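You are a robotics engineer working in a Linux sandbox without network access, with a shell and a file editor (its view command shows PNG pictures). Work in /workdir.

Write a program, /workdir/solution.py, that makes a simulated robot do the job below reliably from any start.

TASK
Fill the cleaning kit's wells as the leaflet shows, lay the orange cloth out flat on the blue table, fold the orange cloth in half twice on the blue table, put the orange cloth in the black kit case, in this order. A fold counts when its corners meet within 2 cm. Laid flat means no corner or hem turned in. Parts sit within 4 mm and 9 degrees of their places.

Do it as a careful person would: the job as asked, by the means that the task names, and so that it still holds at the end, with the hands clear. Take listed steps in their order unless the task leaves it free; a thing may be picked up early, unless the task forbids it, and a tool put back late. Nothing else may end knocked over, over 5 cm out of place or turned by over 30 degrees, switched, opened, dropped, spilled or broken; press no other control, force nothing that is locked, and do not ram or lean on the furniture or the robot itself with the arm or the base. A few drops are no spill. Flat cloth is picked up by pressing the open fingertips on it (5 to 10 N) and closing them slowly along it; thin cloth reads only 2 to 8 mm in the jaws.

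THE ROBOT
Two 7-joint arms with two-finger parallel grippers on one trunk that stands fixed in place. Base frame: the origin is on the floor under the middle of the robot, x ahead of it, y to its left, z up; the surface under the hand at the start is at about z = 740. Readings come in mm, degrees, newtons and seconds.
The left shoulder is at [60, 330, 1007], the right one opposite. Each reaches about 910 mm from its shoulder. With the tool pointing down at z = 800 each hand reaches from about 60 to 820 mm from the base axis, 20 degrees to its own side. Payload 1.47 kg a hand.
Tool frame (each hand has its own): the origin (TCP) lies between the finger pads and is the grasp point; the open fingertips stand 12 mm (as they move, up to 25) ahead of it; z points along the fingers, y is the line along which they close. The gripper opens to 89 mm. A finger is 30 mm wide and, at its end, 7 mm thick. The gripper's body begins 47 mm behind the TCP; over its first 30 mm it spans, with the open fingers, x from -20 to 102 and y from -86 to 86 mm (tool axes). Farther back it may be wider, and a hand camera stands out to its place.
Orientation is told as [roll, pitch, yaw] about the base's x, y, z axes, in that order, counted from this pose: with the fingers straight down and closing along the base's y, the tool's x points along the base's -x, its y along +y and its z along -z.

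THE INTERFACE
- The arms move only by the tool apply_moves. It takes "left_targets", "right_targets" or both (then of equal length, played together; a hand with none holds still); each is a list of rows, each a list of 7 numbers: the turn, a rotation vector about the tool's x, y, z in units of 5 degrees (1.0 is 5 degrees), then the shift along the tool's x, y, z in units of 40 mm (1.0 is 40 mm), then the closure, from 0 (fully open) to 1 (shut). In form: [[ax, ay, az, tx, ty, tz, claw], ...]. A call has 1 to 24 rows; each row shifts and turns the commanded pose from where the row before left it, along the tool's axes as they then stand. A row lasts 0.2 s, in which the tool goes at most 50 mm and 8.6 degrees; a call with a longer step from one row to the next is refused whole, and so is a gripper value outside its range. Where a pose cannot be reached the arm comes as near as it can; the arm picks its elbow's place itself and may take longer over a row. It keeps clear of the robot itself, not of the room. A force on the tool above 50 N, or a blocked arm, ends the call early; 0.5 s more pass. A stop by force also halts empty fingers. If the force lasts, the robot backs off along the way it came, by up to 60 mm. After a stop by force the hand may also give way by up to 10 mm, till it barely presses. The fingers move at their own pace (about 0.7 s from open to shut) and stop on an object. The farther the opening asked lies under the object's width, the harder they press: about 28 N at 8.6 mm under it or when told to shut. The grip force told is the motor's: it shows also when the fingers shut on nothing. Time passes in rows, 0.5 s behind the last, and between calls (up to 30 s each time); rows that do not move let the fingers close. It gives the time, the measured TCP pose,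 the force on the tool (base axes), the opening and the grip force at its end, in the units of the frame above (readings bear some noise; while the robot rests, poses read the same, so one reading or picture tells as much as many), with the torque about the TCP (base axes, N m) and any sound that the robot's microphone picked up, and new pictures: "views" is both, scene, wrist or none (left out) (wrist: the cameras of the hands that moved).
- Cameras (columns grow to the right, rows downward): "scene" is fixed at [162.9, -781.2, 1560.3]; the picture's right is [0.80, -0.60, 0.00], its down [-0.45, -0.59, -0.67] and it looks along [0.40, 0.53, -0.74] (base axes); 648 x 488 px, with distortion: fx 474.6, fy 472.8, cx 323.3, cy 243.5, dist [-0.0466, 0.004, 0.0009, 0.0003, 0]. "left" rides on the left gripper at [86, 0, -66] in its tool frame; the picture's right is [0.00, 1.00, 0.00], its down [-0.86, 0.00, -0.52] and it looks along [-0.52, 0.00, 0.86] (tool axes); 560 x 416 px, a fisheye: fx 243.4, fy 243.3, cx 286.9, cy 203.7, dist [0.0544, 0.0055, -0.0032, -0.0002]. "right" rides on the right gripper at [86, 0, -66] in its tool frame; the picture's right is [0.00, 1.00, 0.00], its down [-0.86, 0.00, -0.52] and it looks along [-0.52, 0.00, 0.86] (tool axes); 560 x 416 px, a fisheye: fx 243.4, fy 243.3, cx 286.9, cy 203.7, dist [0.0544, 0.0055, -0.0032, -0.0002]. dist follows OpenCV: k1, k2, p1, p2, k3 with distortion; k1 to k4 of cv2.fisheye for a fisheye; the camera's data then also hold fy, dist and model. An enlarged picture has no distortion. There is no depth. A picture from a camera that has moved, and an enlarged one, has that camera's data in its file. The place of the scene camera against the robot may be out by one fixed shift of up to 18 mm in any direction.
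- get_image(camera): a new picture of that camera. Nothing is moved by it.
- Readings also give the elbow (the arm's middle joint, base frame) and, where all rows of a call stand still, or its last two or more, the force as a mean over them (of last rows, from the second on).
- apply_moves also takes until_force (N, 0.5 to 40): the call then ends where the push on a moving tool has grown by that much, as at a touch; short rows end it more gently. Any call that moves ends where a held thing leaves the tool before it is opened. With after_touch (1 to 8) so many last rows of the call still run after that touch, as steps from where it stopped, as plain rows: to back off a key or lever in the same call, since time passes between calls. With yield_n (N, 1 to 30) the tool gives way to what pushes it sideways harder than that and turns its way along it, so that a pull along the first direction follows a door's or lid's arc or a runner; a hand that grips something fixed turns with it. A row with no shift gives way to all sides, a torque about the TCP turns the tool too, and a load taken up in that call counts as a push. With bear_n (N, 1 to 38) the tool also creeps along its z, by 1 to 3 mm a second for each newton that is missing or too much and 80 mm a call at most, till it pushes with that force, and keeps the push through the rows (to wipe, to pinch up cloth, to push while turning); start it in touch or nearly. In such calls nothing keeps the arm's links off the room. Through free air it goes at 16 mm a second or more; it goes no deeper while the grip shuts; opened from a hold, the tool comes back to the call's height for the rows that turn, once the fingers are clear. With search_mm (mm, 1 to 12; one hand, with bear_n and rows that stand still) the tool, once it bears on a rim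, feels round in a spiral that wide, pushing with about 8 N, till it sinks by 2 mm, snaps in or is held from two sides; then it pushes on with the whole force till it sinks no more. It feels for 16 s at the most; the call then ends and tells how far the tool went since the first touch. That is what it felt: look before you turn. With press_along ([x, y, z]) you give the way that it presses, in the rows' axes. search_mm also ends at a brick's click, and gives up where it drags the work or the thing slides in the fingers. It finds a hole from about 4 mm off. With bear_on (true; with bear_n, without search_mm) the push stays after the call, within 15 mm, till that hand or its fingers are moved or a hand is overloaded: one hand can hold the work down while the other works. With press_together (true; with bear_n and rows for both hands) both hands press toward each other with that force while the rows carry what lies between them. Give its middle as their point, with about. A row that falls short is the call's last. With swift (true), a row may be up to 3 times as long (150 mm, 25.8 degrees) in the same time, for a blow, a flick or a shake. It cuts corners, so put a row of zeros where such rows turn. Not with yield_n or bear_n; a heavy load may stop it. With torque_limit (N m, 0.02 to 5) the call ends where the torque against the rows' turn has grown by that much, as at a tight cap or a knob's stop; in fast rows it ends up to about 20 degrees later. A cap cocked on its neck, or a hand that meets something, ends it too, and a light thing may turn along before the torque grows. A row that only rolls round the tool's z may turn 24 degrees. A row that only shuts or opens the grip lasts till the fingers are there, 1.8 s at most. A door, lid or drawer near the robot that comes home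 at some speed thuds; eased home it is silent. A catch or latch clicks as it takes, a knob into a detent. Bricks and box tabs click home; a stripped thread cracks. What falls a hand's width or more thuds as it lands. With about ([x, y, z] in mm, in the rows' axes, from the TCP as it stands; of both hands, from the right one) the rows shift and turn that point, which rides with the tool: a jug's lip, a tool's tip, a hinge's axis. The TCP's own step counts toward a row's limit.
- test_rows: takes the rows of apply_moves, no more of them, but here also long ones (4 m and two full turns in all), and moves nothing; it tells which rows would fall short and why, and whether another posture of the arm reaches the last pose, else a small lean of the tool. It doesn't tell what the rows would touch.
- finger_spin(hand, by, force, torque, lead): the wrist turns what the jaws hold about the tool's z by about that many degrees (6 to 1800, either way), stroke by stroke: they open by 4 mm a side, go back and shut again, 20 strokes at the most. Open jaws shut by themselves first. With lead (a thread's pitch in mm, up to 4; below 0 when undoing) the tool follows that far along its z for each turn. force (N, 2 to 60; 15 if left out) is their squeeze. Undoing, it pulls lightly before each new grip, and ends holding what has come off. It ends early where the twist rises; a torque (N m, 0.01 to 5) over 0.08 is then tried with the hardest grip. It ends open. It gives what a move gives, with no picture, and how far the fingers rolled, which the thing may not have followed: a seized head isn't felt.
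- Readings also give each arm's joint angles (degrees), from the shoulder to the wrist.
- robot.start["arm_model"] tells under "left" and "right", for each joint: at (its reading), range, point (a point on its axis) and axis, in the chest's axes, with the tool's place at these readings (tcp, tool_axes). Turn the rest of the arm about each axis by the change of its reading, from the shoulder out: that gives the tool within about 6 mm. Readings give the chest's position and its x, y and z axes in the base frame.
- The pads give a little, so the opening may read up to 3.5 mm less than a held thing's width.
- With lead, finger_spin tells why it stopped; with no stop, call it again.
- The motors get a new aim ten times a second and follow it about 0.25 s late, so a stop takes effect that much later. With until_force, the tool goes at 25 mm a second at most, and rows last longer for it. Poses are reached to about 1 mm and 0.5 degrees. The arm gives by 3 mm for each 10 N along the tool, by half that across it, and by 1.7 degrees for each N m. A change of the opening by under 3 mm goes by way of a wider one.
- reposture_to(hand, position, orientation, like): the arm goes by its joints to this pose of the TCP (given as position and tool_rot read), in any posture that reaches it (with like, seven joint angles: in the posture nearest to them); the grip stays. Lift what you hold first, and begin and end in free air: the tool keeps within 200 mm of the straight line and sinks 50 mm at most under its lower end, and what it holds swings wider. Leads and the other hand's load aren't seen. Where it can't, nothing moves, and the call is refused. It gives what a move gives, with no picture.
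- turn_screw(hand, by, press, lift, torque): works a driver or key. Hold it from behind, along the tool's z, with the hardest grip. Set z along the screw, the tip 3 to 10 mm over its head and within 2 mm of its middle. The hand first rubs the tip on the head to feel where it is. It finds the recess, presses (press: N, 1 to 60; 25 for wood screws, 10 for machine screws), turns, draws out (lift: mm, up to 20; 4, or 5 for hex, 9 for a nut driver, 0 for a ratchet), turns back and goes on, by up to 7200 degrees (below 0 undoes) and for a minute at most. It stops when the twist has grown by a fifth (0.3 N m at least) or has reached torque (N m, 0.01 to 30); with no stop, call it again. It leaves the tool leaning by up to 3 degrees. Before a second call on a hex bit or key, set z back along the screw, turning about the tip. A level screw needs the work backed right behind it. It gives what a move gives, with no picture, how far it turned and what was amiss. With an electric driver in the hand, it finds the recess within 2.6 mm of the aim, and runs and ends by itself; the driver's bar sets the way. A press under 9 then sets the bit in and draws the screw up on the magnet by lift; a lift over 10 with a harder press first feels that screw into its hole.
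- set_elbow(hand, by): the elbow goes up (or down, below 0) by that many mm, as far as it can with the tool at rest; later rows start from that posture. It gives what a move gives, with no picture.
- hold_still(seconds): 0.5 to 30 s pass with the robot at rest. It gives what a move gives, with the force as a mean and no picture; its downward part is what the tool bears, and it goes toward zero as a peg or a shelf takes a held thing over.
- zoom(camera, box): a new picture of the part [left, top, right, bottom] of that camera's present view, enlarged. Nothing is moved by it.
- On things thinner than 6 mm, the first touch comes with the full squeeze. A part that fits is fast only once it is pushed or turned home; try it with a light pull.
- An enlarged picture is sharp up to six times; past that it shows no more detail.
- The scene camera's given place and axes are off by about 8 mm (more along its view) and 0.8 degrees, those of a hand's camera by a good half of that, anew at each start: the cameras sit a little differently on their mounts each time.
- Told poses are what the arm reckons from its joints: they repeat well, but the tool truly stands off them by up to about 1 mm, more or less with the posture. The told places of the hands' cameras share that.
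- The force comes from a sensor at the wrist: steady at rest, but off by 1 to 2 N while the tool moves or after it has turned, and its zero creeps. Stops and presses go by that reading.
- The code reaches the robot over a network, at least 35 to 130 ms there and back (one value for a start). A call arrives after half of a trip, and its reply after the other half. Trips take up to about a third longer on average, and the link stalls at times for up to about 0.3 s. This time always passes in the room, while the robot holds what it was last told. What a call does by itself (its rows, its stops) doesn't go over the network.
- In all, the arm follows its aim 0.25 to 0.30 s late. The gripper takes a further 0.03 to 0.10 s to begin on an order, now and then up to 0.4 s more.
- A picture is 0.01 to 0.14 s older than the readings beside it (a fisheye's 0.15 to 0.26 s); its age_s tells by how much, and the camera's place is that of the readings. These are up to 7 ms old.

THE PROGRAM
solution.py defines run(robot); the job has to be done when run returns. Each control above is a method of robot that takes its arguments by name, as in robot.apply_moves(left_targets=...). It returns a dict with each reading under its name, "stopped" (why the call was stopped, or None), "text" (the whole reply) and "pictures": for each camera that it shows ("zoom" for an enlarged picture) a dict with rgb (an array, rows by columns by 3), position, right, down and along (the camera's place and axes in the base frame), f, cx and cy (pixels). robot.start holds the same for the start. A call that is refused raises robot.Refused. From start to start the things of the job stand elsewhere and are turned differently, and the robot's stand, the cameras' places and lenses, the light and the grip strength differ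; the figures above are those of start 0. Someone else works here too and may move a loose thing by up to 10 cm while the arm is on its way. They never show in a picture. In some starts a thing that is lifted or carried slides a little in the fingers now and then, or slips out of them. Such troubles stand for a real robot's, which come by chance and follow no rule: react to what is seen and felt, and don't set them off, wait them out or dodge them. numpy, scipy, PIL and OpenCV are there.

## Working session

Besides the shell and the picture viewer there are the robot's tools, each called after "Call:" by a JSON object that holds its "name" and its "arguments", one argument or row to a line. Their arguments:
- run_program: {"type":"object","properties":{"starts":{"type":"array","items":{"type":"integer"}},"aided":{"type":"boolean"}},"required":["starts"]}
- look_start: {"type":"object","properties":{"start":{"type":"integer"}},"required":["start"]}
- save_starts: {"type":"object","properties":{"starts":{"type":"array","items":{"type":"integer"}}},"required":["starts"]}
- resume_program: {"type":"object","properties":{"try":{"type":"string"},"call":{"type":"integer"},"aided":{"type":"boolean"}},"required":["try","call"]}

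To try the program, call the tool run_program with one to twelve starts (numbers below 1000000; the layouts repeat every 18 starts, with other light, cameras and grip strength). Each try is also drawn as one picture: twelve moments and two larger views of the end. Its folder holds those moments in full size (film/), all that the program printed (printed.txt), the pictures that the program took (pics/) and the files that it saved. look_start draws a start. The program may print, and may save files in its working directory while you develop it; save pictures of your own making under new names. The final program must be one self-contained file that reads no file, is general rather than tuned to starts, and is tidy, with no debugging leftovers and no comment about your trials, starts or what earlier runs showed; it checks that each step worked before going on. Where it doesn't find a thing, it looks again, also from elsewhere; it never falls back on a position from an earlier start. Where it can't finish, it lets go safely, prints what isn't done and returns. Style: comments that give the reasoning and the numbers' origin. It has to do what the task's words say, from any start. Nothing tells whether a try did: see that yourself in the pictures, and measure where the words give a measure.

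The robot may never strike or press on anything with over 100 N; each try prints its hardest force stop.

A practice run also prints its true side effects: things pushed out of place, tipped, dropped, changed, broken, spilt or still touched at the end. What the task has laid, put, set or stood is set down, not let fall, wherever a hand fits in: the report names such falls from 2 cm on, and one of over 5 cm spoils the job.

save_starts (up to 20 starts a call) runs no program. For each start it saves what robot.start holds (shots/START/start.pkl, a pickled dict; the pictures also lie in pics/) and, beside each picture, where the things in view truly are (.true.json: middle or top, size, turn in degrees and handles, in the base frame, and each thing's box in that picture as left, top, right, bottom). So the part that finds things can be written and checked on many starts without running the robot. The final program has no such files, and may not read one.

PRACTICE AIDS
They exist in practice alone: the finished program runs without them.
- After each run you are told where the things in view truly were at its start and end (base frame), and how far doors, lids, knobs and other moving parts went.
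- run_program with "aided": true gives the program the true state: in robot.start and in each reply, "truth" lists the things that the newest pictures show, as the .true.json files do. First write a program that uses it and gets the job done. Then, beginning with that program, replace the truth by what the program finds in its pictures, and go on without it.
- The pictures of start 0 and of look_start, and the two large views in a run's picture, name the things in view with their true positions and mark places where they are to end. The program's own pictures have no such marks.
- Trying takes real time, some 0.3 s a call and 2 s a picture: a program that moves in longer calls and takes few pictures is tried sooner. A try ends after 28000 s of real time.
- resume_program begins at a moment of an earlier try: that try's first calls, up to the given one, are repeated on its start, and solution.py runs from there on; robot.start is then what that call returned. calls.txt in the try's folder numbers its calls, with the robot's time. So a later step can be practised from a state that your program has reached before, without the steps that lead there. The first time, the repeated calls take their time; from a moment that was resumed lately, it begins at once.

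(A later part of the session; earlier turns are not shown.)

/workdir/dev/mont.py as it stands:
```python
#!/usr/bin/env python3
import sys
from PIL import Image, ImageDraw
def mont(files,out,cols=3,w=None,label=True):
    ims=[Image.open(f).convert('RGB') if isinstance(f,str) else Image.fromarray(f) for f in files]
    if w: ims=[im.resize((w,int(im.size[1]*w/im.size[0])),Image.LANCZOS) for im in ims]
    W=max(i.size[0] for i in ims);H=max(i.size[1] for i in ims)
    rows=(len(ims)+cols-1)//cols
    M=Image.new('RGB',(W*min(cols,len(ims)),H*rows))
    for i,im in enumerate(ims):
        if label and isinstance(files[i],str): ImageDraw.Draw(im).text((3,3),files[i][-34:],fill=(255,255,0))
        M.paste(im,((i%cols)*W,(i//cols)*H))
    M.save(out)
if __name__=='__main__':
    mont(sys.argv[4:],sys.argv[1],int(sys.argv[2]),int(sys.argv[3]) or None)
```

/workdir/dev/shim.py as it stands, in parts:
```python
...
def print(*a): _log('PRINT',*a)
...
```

Call:
{"name": "run_program", "arguments": {
  "starts": [266,276,277,278,279,280,281,283,284,287,288,293]
}}

```text
start 266: the program ran to its end; ended at 850 s after 381 calls; force stops 0; side effects: none; picture: runs/071_start266/film.png
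truly, at the start (base frame, mm): solvent bottle middle [670.0, -225.0, 784.0], turned 81.0 degrees; swab tube middle [745.0, -282.0, 781.0], turned 89.0 degrees; reel cleaner middle [709.0, -60.0, 776.0], turned 85.0 degrees; orange cloth middle [613.0, 298.0, 757.0], its own corners [[538.0, 363.0, 743.0], [600.0, 293.0, 741.0], [645.0, 152.0, 741.0], [683.0, 409.0, 741.0]], 36% lying open; blue table top [680.0, 50.0, 740.0], turned -90.0 degrees; black kit case top [490.0, -204.0, 744.0], turned -90.0 degrees; black kit case middle [490.0, -240.0, 755.0], turned -90.0 degrees
truly, at the end (base frame, mm): solvent bottle middle [552.0, -341.0, 787.0], turned -88.0 degrees; swab tube middle [492.0, -343.0, 785.0], turned -88.0 degrees; reel cleaner middle [431.0, -341.0, 780.0], turned -90.0 degrees; orange cloth middle [482.0, -206.0, 751.0], its own corners [[419.0, -131.0, 746.0], [423.0, -129.0, 747.0], [412.0, -137.0, 749.0], [416.0, -133.0, 745.0]], 26% lying open; blue table top [680.0, 50.0, 740.0], turned -90.0 degrees; black kit case top [490.0, -204.0, 744.0], turned -90.0 degrees; black kit case middle [490.0, -240.0, 755.0], turned -90.0 degrees
swab tube: stopped in row 19 (right hand): the held thing left the tool; the commanded pose is now the measured one
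reel cleaner: stopped in row 5 (right hand): the held thing left the tool; the commanded pose is now the measured one
reel cleaner: stopped in row 23 (right hand): the held thing left the tool; the commanded pose is now the measured one
reel cleaner: it has fallen over
all done

start 276: the program ran to its end; ended at 744 s after 342 calls; force stops 0; side effects: none; picture: runs/071_start276/film.png
truly, at the start (base frame, mm): solvent bottle middle [772.0, -178.0, 784.0], turned -80.0 degrees; swab tube middle [632.0, -241.0, 781.0], turned -50.0 degrees; reel cleaner middle [650.0, -147.0, 776.0], turned -125.0 degrees; orange cloth middle [637.0, 254.0, 761.0], its own corners [[560.0, 306.0, 745.0], [633.0, 255.0, 741.0], [591.0, 197.0, 751.0], [675.0, 352.0, 741.0]], 26% lying open; blue table top [680.0, 50.0, 740.0], turned -90.0 degrees; black kit case top [490.0, -204.0, 744.0], turned -90.0 degrees
truly, at the end (base frame, mm): solvent bottle middle [552.0, -343.0, 787.0], turned -91.0 degrees; swab tube middle [493.0, -343.0, 785.0], turned -89.0 degrees; reel cleaner middle [430.0, -343.0, 780.0], turned -89.0 degrees; orange cloth middle [482.0, -201.0, 751.0], its own corners [[412.0, -129.0, 747.0], [412.0, -135.0, 748.0], [409.0, -141.0, 749.0], [409.0, -130.0, 745.0]], 25% lying open; blue table top [680.0, 50.0, 740.0], turned -90.0 degrees; black kit case top [490.0, -204.0, 744.0], turned -90.0 degrees; black kit case middle [490.0, -240.0, 755.0], turned -90.0 degrees
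all done

start 277: the program ran to its end; ended at 755 s after 334 calls; force stops 0; side effects: none; picture: runs/071_start277/film.png
truly, at the start (base frame, mm): solvent bottle middle [596.0, -453.0, 784.0], turned -128.0 degrees; swab tube middle [600.0, -164.0, 781.0], turned -80.0 degrees; reel cleaner middle [660.0, -323.0, 776.0], turned -153.0 degrees; orange cloth middle [560.0, 223.0, 760.0], its own corners [[465.0, 248.0, 745.0], [535.0, 204.0, 743.0], [538.0, 180.0, 763.0], [597.0, 333.0, 741.0]], 28% lying open; blue table top [630.0, 0.0, 740.0], turned -90.0 degrees; black kit case top [440.0, -254.0, 744.0], turned -90.0 degrees
truly, at the end (base frame, mm): solvent bottle middle [502.0, -393.0, 787.0], turned -91.0 degrees; swab tube middle [443.0, -393.0, 785.0], turned -89.0 degrees; reel cleaner middle [380.0, -393.0, 780.0], turned -89.0 degrees; orange cloth middle [433.0, -261.0, 751.0], its own corners [[386.0, -183.0, 748.0], [365.0, -193.0, 750.0], [361.0, -187.0, 745.0], [362.0, -191.0, 747.0]], 25% lying open; blue table top [630.0, 0.0, 740.0], turned -90.0 degrees; black kit case top [440.0, -254.0, 744.0], turned -90.0 degrees; black kit case middle [440.0, -290.0, 755.0], turned -90.0 degrees
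all done

start 278: the program ran to its end; ended at 747 s after 322 calls; force stops 0; side effects: none; picture: runs/071_start278/film.png
truly, at the start (base frame, mm): solvent bottle middle [619.0, -145.0, 784.0], turned -22.0 degrees; swab tube middle [497.0, 12.0, 781.0], turned 122.0 degrees; reel cleaner middle [627.0, -321.0, 776.0], turned -85.0 degrees; orange cloth middle [477.0, 284.0, 760.0], its own corners [[394.0, 337.0, 751.0], [457.0, 282.0, 741.0], [451.0, 176.0, 742.0], [566.0, 378.0, 741.0]], 30% lying open; blue table top [580.0, 50.0, 740.0], turned -90.0 degrees; black kit case top [390.0, -204.0, 744.0], turned -90.0 degrees; black kit case middle [390.0, -240.0, 755.0], turned -90.0 degrees; leaflet middle [783.0, -254.0, 873.0], turned -94.0 degrees
truly, at the end (base frame, mm): solvent bottle middle [452.0, -342.0, 787.0], turned -91.0 degrees; swab tube middle [392.0, -342.0, 785.0], turned -91.0 degrees; reel cleaner middle [330.0, -342.0, 780.0], turned -91.0 degrees; orange cloth middle [378.0, -204.0, 755.0], its own corners [[317.0, -130.0, 745.0], [320.0, -131.0, 753.0], [325.0, -128.0, 754.0], [317.0, -136.0, 752.0]], 23% lying open; blue table top [580.0, 50.0, 740.0], turned -90.0 degrees; black kit case top [390.0, -204.0, 744.0], turned -90.0 degrees; black kit case middle [390.0, -240.0, 755.0], turned -90.0 degrees; leaflet middle [783.0, -254.0, 873.0], turned -94.0 degrees
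all done

start 279: the program ran to its end; ended at 723 s after 321 calls; force stops 0; side effects: none; picture: runs/071_start279/film.png
truly, at the start (base frame, mm): solvent bottle middle [554.0, -192.0, 784.0], turned -25.0 degrees; swab tube middle [607.0, -64.0, 781.0], turned 113.0 degrees; reel cleaner middle [578.0, 102.0, 776.0], turned 12.0 degrees; orange cloth middle [485.0, 337.0, 759.0], its own corners [[421.0, 406.0, 751.0], [480.0, 346.0, 741.0], [425.0, 300.0, 745.0], [563.0, 425.0, 741.0]], 27% lying open; blue table top [580.0, 150.0, 740.0], turned -90.0 degrees; black kit case top [390.0, -104.0, 744.0], turned -90.0 degrees
truly, at the end (base frame, mm): solvent bottle middle [451.0, -241.0, 787.0], turned -91.0 degrees; swab tube middle [392.0, -242.0, 785.0], turned -90.0 degrees; reel cleaner middle [330.0, -242.0, 780.0], turned -91.0 degrees; orange cloth middle [383.0, -103.0, 752.0], its own corners [[319.0, -25.0, 745.0], [318.0, -33.0, 749.0], [323.0, -30.0, 748.0], [321.0, -26.0, 747.0]], 24% lying open; blue table top [580.0, 150.0, 740.0], turned -90.0 degrees; black kit case top [390.0, -104.0, 744.0], turned -90.0 degrees; black kit case middle [390.0, -140.0, 755.0], turned -90.0 degrees
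all done

start 280: the program ran to its end; ended at 695 s after 295 calls; force stops 0; side effects: none; picture: runs/071_start280/film.png
truly, at the start (base frame, mm): solvent bottle middle [618.0, -241.0, 784.0], turned 92.0 degrees; swab tube middle [560.0, -54.0, 781.0], turned 76.0 degrees; reel cleaner middle [547.0, -149.0, 776.0], turned -161.0 degrees; orange cloth middle [464.0, 318.0, 763.0], its own corners [[417.0, 395.0, 748.0], [450.0, 317.0, 741.0], [405.0, 286.0, 741.0], [549.0, 385.0, 741.0]], 24% lying open; blue table top [580.0, 150.0, 740.0], turned -90.0 degrees; black kit case top [390.0, -104.0, 744.0], turned -90.0 degrees
truly, at the end (base frame, mm): solvent bottle middle [453.0, -243.0, 787.0], turned -88.0 degrees; swab tube middle [393.0, -243.0, 785.0], turned -90.0 degrees; reel cleaner middle [331.0, -243.0, 780.0], turned -89.0 degrees; orange cloth middle [380.0, -100.0, 752.0], its own corners [[309.0, -33.0, 745.0], [310.0, -40.0, 750.0], [311.0, -35.0, 748.0], [312.0, -32.0, 746.0]], 24% lying open; blue table top [580.0, 150.0, 740.0], turned -90.0 degrees; black kit case top [390.0, -104.0, 744.0], turned -90.0 degrees; black kit case middle [390.0, -140.0, 755.0], turned -90.0 degrees
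all done

start 281: the program ran to its end; ended at 666 s after 307 calls; force stops 0; side effects: none; picture: runs/071_start281/film.png
truly, at the start (base frame, mm): solvent bottle middle [543.0, 55.0, 784.0], turned -87.0 degrees; swab tube middle [616.0, 95.0, 781.0], turned -34.0 degrees; reel cleaner middle [638.0, -83.0, 776.0], turned -155.0 degrees; orange cloth middle [465.0, 391.0, 759.0], its own corners [[398.0, 460.0, 741.0], [461.0, 400.0, 741.0], [403.0, 354.0, 751.0], [546.0, 485.0, 741.0]], 26% lying open; blue table top [580.0, 150.0, 740.0], turned -90.0 degrees; black kit case top [408.0, -246.0, 744.0], turned 1.0 degrees
truly, at the end (base frame, mm): solvent bottle middle [545.0, -180.0, 787.0], turned 0.0 degrees; swab tube middle [547.0, -240.0, 785.0], turned -4.0 degrees; reel cleaner middle [548.0, -303.0, 780.0], turned 2.0 degrees; orange cloth middle [402.0, -242.0, 749.0], its own corners [[326.0, -175.0, 745.0], [330.0, -180.0, 750.0], [330.0, -180.0, 748.0], [328.0, -174.0, 746.0]], 25% lying open; blue table top [580.0, 150.0, 740.0], turned -90.0 degrees; black kit case top [408.0, -246.0, 744.0], turned 1.0 degrees; black kit case middle [444.0, -245.0, 755.0], turned 1.0 degrees
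all done

start 283: the program ran to its end; ended at 753 s after 322 calls; force stops 0; side effects: none; picture: runs/071_start283/film.png
truly, at the start (base frame, mm): solvent bottle middle [734.0, -360.0, 784.0], turned -19.0 degrees; swab tube middle [709.0, -275.0, 781.0], turned -146.0 degrees; reel cleaner middle [648.0, -148.0, 776.0], turned -14.0 degrees; orange cloth middle [532.0, 209.0, 759.0], its own corners [[461.0, 274.0, 749.0], [522.0, 207.0, 743.0], [490.0, 161.0, 756.0], [592.0, 310.0, 741.0]], 27% lying open; blue table top [680.0, 0.0, 740.0], turned -90.0 degrees; black kit case top [490.0, -254.0, 744.0], turned -90.0 degrees; black kit case middle [490.0, -290.0, 755.0], turned -90.0 degrees
truly, at the end (base frame, mm): solvent bottle middle [553.0, -391.0, 787.0], turned -89.0 degrees; swab tube middle [491.0, -392.0, 785.0], turned -92.0 degrees; reel cleaner middle [431.0, -392.0, 780.0], turned -90.0 degrees; orange cloth middle [478.0, -255.0, 752.0], its own corners [[419.0, -177.0, 745.0], [417.0, -179.0, 746.0], [414.0, -184.0, 751.0], [411.0, -193.0, 752.0]], 24% lying open; blue table top [680.0, 0.0, 740.0], turned -90.0 degrees; black kit case top [490.0, -254.0, 744.0], turned -90.0 degrees; black kit case middle [490.0, -290.0, 755.0], turned -90.0 degrees
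all done

start 284: the program ran to its end; ended at 933 s after 444 calls; force stops 0; side effects: none; picture: runs/071_start284/film.png
truly, at the start (base frame, mm): solvent bottle middle [670.0, -225.0, 784.0], turned 81.0 degrees; swab tube middle [745.0, -282.0, 781.0], turned 89.0 degrees; reel cleaner middle [709.0, -60.0, 776.0], turned 85.0 degrees; orange cloth middle [613.0, 298.0, 757.0], its own corners [[538.0, 363.0, 743.0], [600.0, 293.0, 741.0], [645.0, 152.0, 741.0], [683.0, 409.0, 741.0]], 36% lying open; blue table top [680.0, 50.0, 740.0], turned -90.0 degrees; black kit case top [490.0, -204.0, 744.0], turned -90.0 degrees
truly, at the end (base frame, mm): solvent bottle middle [551.0, -341.0, 787.0], turned -94.0 degrees; swab tube middle [492.0, -342.0, 785.0], turned -91.0 degrees; reel cleaner middle [430.0, -342.0, 780.0], turned -90.0 degrees; orange cloth middle [485.0, -197.0, 750.0], its own corners [[415.0, -127.0, 746.0], [416.0, -129.0, 748.0], [413.0, -134.0, 749.0], [413.0, -128.0, 745.0]], 24% lying open; blue table top [680.0, 50.0, 740.0], turned -90.0 degrees; black kit case top [490.0, -204.0, 744.0], turned -90.0 degrees; black kit case middle [490.0, -240.0, 755.0], turned -90.0 degrees
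swab tube: stopped in row 13 (right hand): the held thing left the tool; the commanded pose is now the measured one
folding the cloth: the cloth could not be taken at the table's edge
all done

start 287: the program ran to its end; ended at 688 s after 306 calls; force stops 0; side effects: none; picture: runs/071_start287/film.png
truly, at the start (base frame, mm): solvent bottle middle [636.0, -43.0, 784.0], turned 52.0 degrees; swab tube middle [583.0, -204.0, 781.0], turned 61.0 degrees; reel cleaner middle [641.0, -145.0, 776.0], turned -114.0 degrees; orange cloth middle [522.0, 184.0, 758.0], its own corners [[458.0, 257.0, 741.0], [483.0, 198.0, 741.0], [522.0, 52.0, 741.0], [607.0, 278.0, 741.0]], 34% lying open; blue table top [630.0, 0.0, 740.0], turned -90.0 degrees; black kit case top [440.0, -254.0, 744.0], turned -90.0 degrees; black kit case middle [440.0, -290.0, 755.0], turned -90.0 degrees; leaflet middle [791.0, -152.0, 873.0], turned -94.0 degrees
truly, at the end (base frame, mm): solvent bottle middle [501.0, -393.0, 787.0], turned -90.0 degrees; swab tube middle [442.0, -392.0, 785.0], turned -89.0 degrees; reel cleaner middle [380.0, -392.0, 780.0], turned -89.0 degrees; orange cloth middle [431.0, -256.0, 754.0], its own corners [[359.0, -182.0, 745.0], [364.0, -188.0, 749.0], [374.0, -183.0, 748.0], [363.0, -184.0, 748.0]], 25% lying open; blue table top [630.0, 0.0, 740.0], turned -90.0 degrees; black kit case top [440.0, -254.0, 744.0], turned -90.0 degrees; black kit case middle [440.0, -290.0, 755.0], turned -90.0 degrees
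all done

start 288: the program ran to its end; ended at 769 s after 355 calls; force stops 0; side effects: none; picture: runs/071_start288/film.png
truly, at the start (base frame, mm): solvent bottle middle [653.0, -310.0, 784.0], turned 165.0 degrees; swab tube middle [674.0, -152.0, 781.0], turned 86.0 degrees; reel cleaner middle [671.0, -207.0, 776.0], turned -148.0 degrees; orange cloth middle [622.0, 219.0, 757.0], its own corners [[572.0, 295.0, 746.0], [615.0, 216.0, 741.0], [558.0, 186.0, 757.0], [682.0, 321.0, 741.0]], 26% lying open; blue table top [680.0, 50.0, 740.0], turned -90.0 degrees; black kit case top [490.0, -204.0, 744.0], turned -90.0 degrees
truly, at the end (base frame, mm): solvent bottle middle [553.0, -342.0, 787.0], turned -90.0 degrees; swab tube middle [492.0, -341.0, 785.0], turned -88.0 degrees; reel cleaner middle [430.0, -343.0, 780.0], turned -90.0 degrees; orange cloth middle [484.0, -205.0, 753.0], its own corners [[420.0, -133.0, 749.0], [417.0, -137.0, 752.0], [416.0, -135.0, 746.0], [419.0, -134.0, 747.0]], 23% lying open; blue table top [680.0, 50.0, 740.0], turned -90.0 degrees; black kit case top [490.0, -204.0, 744.0], turned -90.0 degrees; black kit case middle [490.0, -240.0, 755.0], turned -90.0 degrees
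all done

start 293: the program ran to its end; ended at 1039 s after 468 calls; force stops 0; side effects: none; picture: runs/071_start293/film.png
truly, at the start (base frame, mm): solvent bottle middle [693.0, -269.0, 784.0], turned -67.0 degrees; swab tube middle [524.0, -36.0, 781.0], turned 71.0 degrees; reel cleaner middle [626.0, -447.0, 776.0], turned 17.0 degrees; orange cloth middle [603.0, 328.0, 761.0], its own corners [[553.0, 406.0, 751.0], [573.0, 321.0, 742.0], [526.0, 288.0, 741.0], [687.0, 381.0, 741.0]], 22% lying open; blue table top [680.0, 50.0, 740.0], turned -90.0 degrees; black kit case top [490.0, -204.0, 744.0], turned -90.0 degrees
truly, at the end (base frame, mm): solvent bottle middle [553.0, -343.0, 787.0], turned -94.0 degrees; swab tube middle [492.0, -342.0, 785.0], turned -87.0 degrees; reel cleaner middle [430.0, -341.0, 780.0], turned -90.0 degrees; orange cloth middle [483.0, -196.0, 750.0], its own corners [[398.0, -134.0, 745.0], [414.0, -130.0, 750.0], [422.0, -130.0, 752.0], [414.0, -133.0, 756.0]], 25% lying open; blue table top [680.0, 50.0, 740.0], turned -90.0 degrees; black kit case top [490.0, -204.0, 744.0], turned -90.0 degrees; black kit case middle [490.0, -240.0, 755.0], turned -90.0 degrees
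swab tube: stopped in row 19 (right hand): the held thing left the tool; the commanded pose is now the measured one
swab tube: it has fallen over
swab tube: stopped in row 1 (right hand): the held thing left the tool; the commanded pose is now the measured one
reel cleaner: stopped in row 5 (right hand): the held thing left the tool; the commanded pose is now the measured one
all done
```

```bash
cd /workdir
for s in 277 293 283; do echo $s; ls runs/071_start$s/pics | grep png | tail -22 | tr '\n' ' '; echo; done; python3 - <<'EOF'
for st in (277,293,283):
    L=[l.split() for l in open(f'/workdir/runs/071_start{st}/calls.txt')]
    out=[];p=0
    for l in L[-150:]:
        t=float(l[1]); n=l[3]
        out.append(('z' if n=='zoom' else f"\n{l[0]}:R{t-p:.1f}" if n.startswith('rep') else f"{t-p:.1f}")); p=t
    print(st,' '.join(out))
EOF
```

```text
277
296_zoom.png 298_zoom.png 300_zoom.png 308_zoom.png 310_zoom.png 312_zoom.png 315_zoom.png 321_zoom.png 330_zoom.png 332_zoom.png 334_zoom.png 338_zoom.png 340_zoom.png 342_zoom.png 350_zoom.png 352_zoom.png 354_zoom.png 359_zoom.png 364_zoom.png 374_zoom.png 376_zoom.png 378_zoom.png 
293
441_zoom.png 443_zoom.png 445_zoom.png 447_zoom.png 449_zoom.png 451_zoom.png 454_zoom.png 460_zoom.png 470_zoom.png 472_zoom.png 474_zoom.png 478_zoom.png 480_zoom.png 482_zoom.png 492_zoom.png 494_zoom.png 496_zoom.png 500_zoom.png 505_zoom.png 515_zoom.png 517_zoom.png 519_zoom.png 
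283
282_zoom.png 284_zoom.png 286_zoom.png 294_zoom.png 296_zoom.png 298_zoom.png 301_zoom.png 306_zoom.png 316_zoom.png 318_zoom.png 320_zoom.png 325_zoom.png 327_zoom.png 329_zoom.png 338_zoom.png 341_zoom.png 343_zoom.png 348_zoom.png 352_zoom.png 362_zoom.png 364_zoom.png 366_zoom.png 
277 z 2.1 z 4.5 1.7 2.2 5.4 1.3 2.6 z 2.0 z 2.1 z 6.0 1.8 2.2 4.9 1.2 
204:R2.1 2.4 4.1 6.0 1.3 0.8 0.9 0.8 5.5 5.6 3.2 2.0 3.0 4.5 5.4 1.8 
220:R4.2 z 2.0 z 2.1 z 5.9 1.8 2.2 1.8 1.3 3.9 2.3 z 1.8 z 1.9 z 
238:R3.8 2.8 z 4.1 5.5 0.8 0.8 0.8 0.9 z 5.6 3.0 2.0 3.0 4.5 5.9 1.8 
255:R1.2 z 1.9 z 2.6 z 4.3 1.7 2.2 5.3 2.0 3.0 z 1.9 z 1.8 z 
272:R4.1 3.0 z 4.1 3.5 0.8 0.8 0.9 z 5.6 3.0 2.0 3.1 4.5 6.0 1.8 z 1.9 z 2.0 z 5.2 3.6 z 2.0 z 2.2 z 5.2 3.0 1.8 2.2 5.3 1.3 2.8 z 1.8 z 1.9 z 5.0 
313:R2.8 2.0 z 4.1 6.0 1.3 0.9 z 4.8 5.5 1.6 5.4 2.2 2.1 2.8 2.6 z 1.9 z 2.0 z 4.4
293 736.9 z 6.5 1.9 2.4 1.9 1.4 4.1 2.3 z 1.9 z 2.0 z 1.6 
334:R2.1 z 2.1 z 3.0 z 
340:R5.1 2.7 z 4.1 6.1 1.5 0.9 z 5.7 3.1 2.2 3.1 4.5 5.5 1.9 
355:R3.5 z 2.1 z 1.9 z 3.2 1.8 2.3 5.3 1.5 3.3 z 1.9 z 1.9 z 1.7 z 2.1 z 2.1 z 1.8 
379:R1.9 z 2.1 z 2.1 z 1.5 z 2.3 z 2.2 z 1.5 z 2.1 z 2.2 z 1.5 z 2.2 z 2.2 z 
403:R4.4 3.7 z 4.2 3.7 0.9 1.0 0.9 z 5.7 3.2 2.1 3.1 4.6 6.1 1.9 
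419:R4.3 z 2.1 z 2.1 z 4.7 3.7 
427:R1.7 z 2.2 z 2.1 z 5.1 3.7 2.0 2.3 5.3 1.4 3.7 
440:R4.1 z 1.9 z 2.0 z 4.5 
447:R2.8 2.1 z 4.1 6.1 1.0 0.8 z 5.1 5.5 1.1 5.5 2.3 2.1 2.9 2.5 z 1.9 z 2.0 z 4.3
283 394.4 0.9 5.5 5.6 3.3 2.1 3.1 4.4 6.1 1.9 z 2.1 z 2.1 z 5.8 1.8 2.3 3.1 1.3 
193:R2.1 2.5 4.1 5.5 0.8 0.9 0.9 5.5 5.5 4.1 2.9 3.1 4.5 5.4 1.9 z 2.1 z 2.1 z 5.2 1.8 2.3 1.9 1.3 4.0 2.3 z 2.0 z 1.9 z 
225:R3.9 2.9 z 4.1 6.0 1.5 0.8 0.9 z 5.6 3.1 2.0 3.1 4.9 6.0 1.9 
241:R1.4 z 1.9 z 2.0 z 3.8 1.8 2.3 5.3 1.2 3.1 z 1.9 z 2.1 z 
258:R4.1 3.1 z 4.2 3.7 0.9 0.8 z 5.7 3.1 2.1 3.1 4.6 5.5 1.9 
273:R2.0 z 1.9 z 1.9 z 5.0 3.7 
281:R1.6 z 2.1 z 2.1 z 5.3 3.7 2.6 2.3 5.3 1.5 2.9 
294:R3.8 z 1.9 z 1.9 z 5.2 
301:R1.8 
302:R2.7 2.0 z 4.1 5.5 0.9 z 5.1 5.5 1.5 5.5 2.4 2.1 2.9 2.5 z 1.9 z 1.9 z 4.4
```

```bash
cd /workdir && a=runs/071_start277/pics; b=runs/071_start293/pics; c=runs/071_start283/pics; ls $b | grep png | tail -36 | head -16 | tr '\n' ' '; python3 dev/mont.py pics/a.png 5 400 $a/298_zoom.png $a/310_zoom.png $a/332_zoom.png $a/352_zoom.png $a/376_zoom.png $b/411_zoom.png $b/449_zoom.png $b/472_zoom.png $b/494_zoom.png $b/517_zoom.png $c/284_zoom.png $c/296_zoom.png $c/318_zoom.png $c/341_zoom.png $c/364_zoom.png
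```

```text
406_zoom.png 408_zoom.png 415_zoom.png 417_zoom.png 419_zoom.png 421_zoom.png 423_zoom.png 425_zoom.png 428_zoom.png 430_zoom.png 433_zoom.png 435_zoom.png 437_zoom.png 439_zoom.png 441_zoom.png 443_zoom.png Traceback (most recent call last):
  File "/workdir/dev/mont.py", line 15, in <module>
    mont(sys.argv[4:],sys.argv[1],int(sys.argv[2]),int(sys.argv[3]) or None)
    ~~~~^^^^^^^^^^^^^^^^^^^^^^^^^^^^^^^^^^^^^^^^^^^^^^^^^^^^^^^^^^^^^^^^^^^^
  File "/workdir/dev/mont.py", line 5, in mont
    ims=[Image.open(f).convert('RGB') if isinstance(f,str) else Image.fromarray(f) for f in files]
         ~~~~~~~~~~^^^
    fp = builtins.open(filename, "rb")
FileNotFoundError: [Errno 2] No such file or directory: 'runs/071_start293/pics/411_zoom.png'
```

View /workdir/pics/a.png

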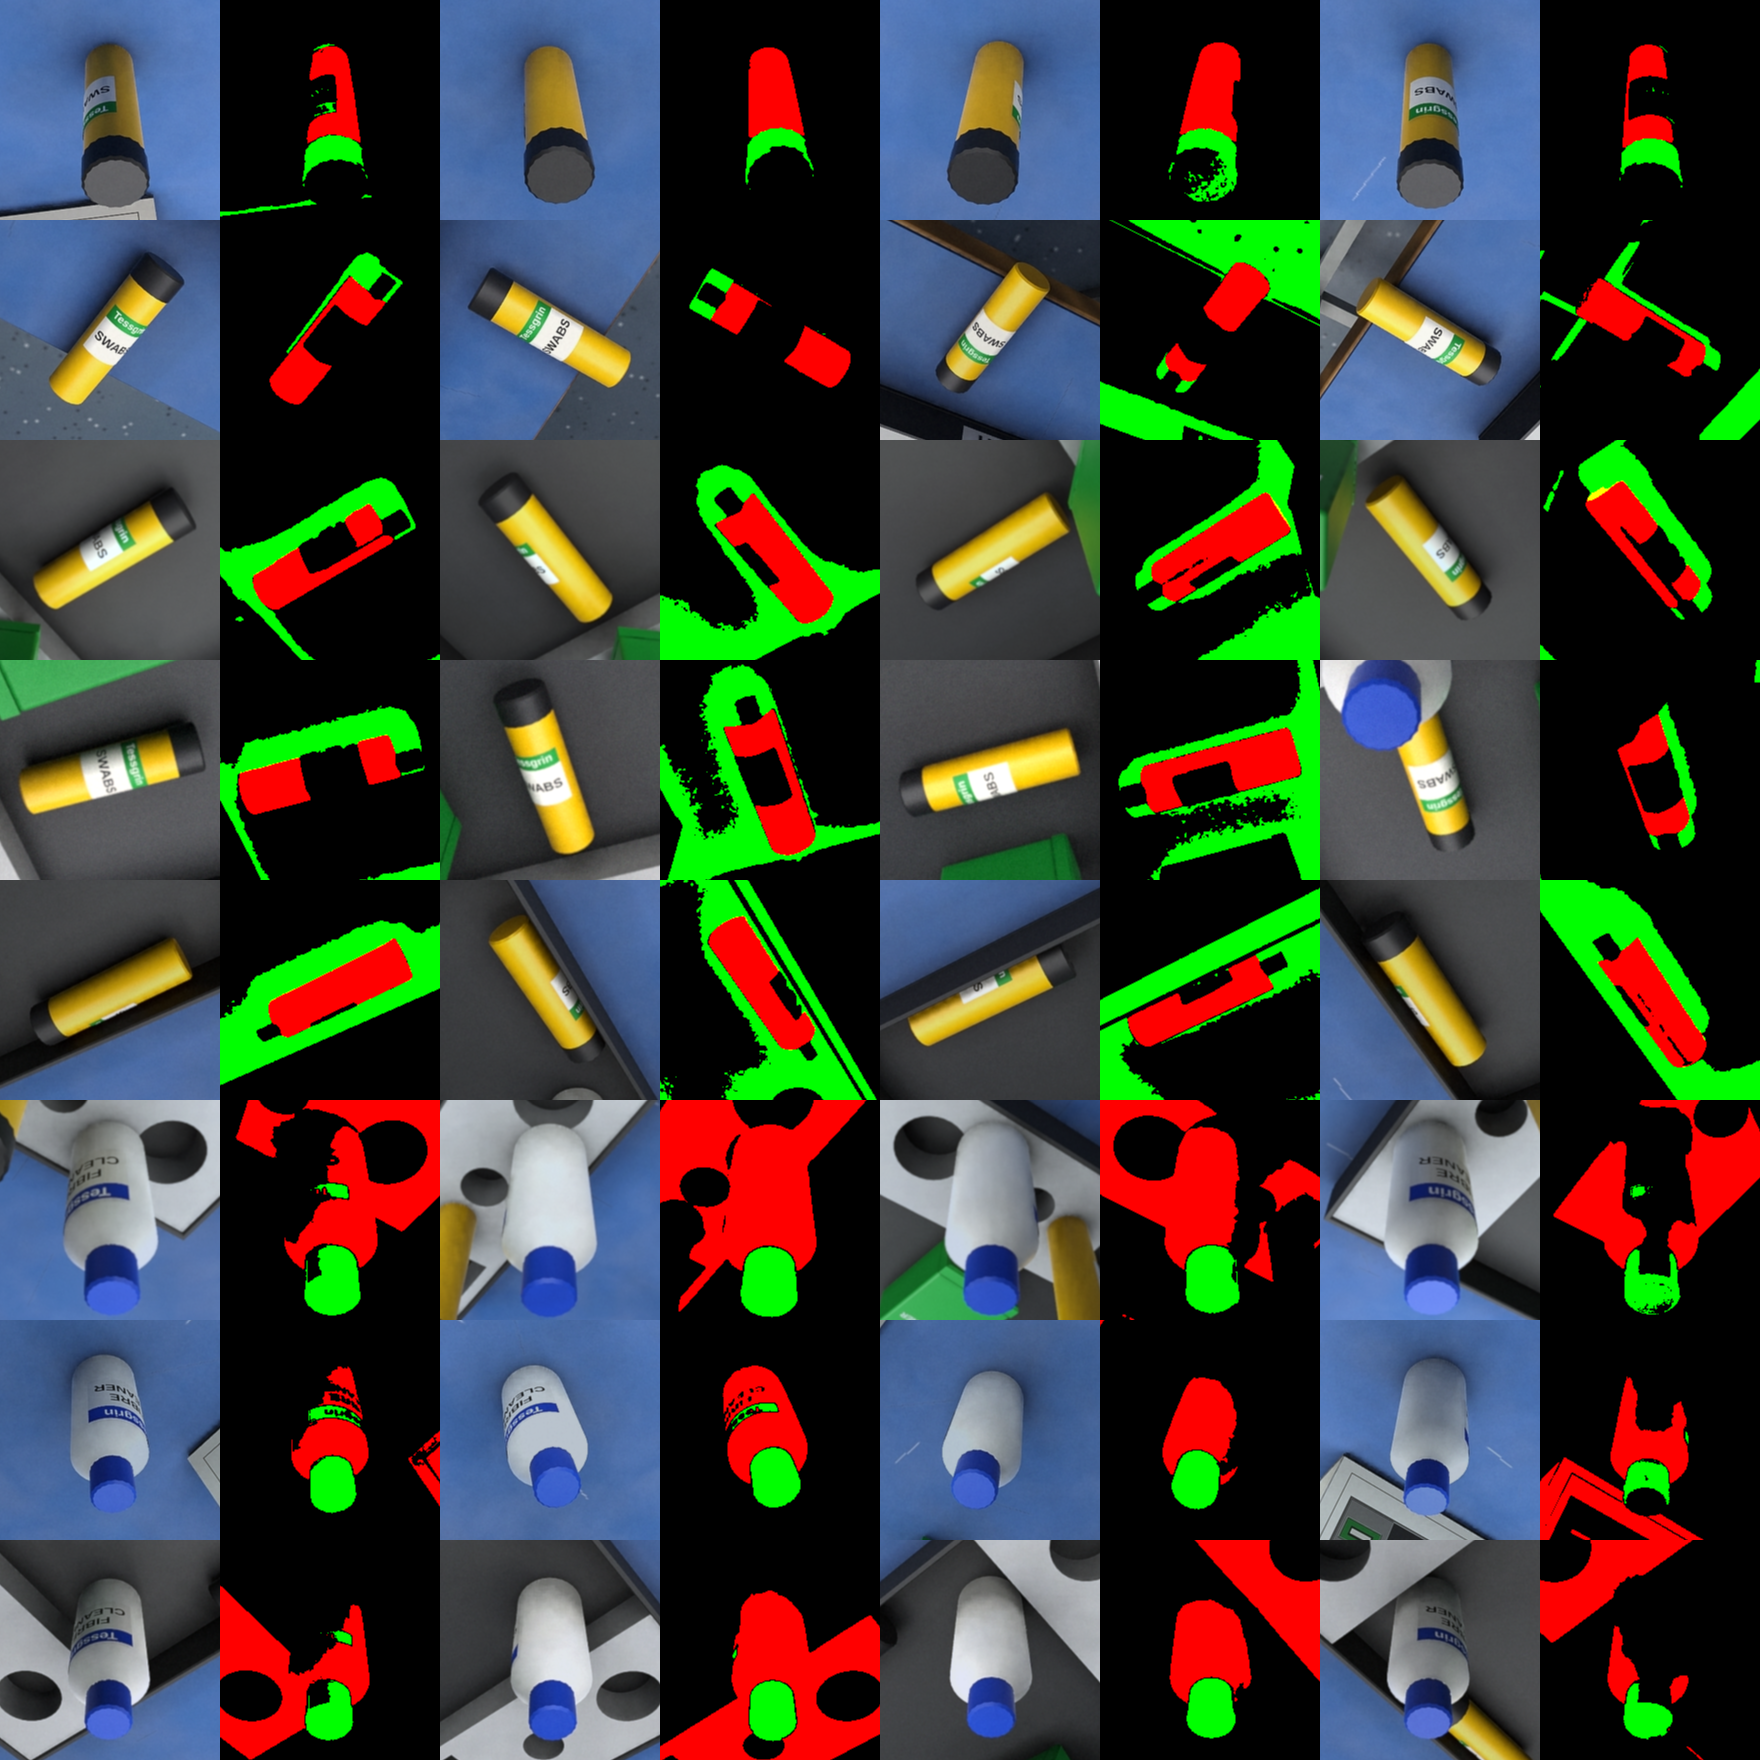

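```bash
cd /workdir && cmp solution.py final_071.py; a=runs/071_start277/pics; b=runs/071_start293/pics; c=runs/071_start283/pics; python3 dev/mont.py pics/a.png 5 400 $a/298_zoom.png $a/310_zoom.png $a/332_zoom.png $a/352_zoom.png $a/376_zoom.png $b/406_zoom.png $b/449_zoom.png $b/472_zoom.png $b/494_zoom.png $b/517_zoom.png $c/284_zoom.png $c/296_zoom.png $c/318_zoom.png $c/341_zoom.png $c/364_zoom.png && echo ok
```

```text
ok
```

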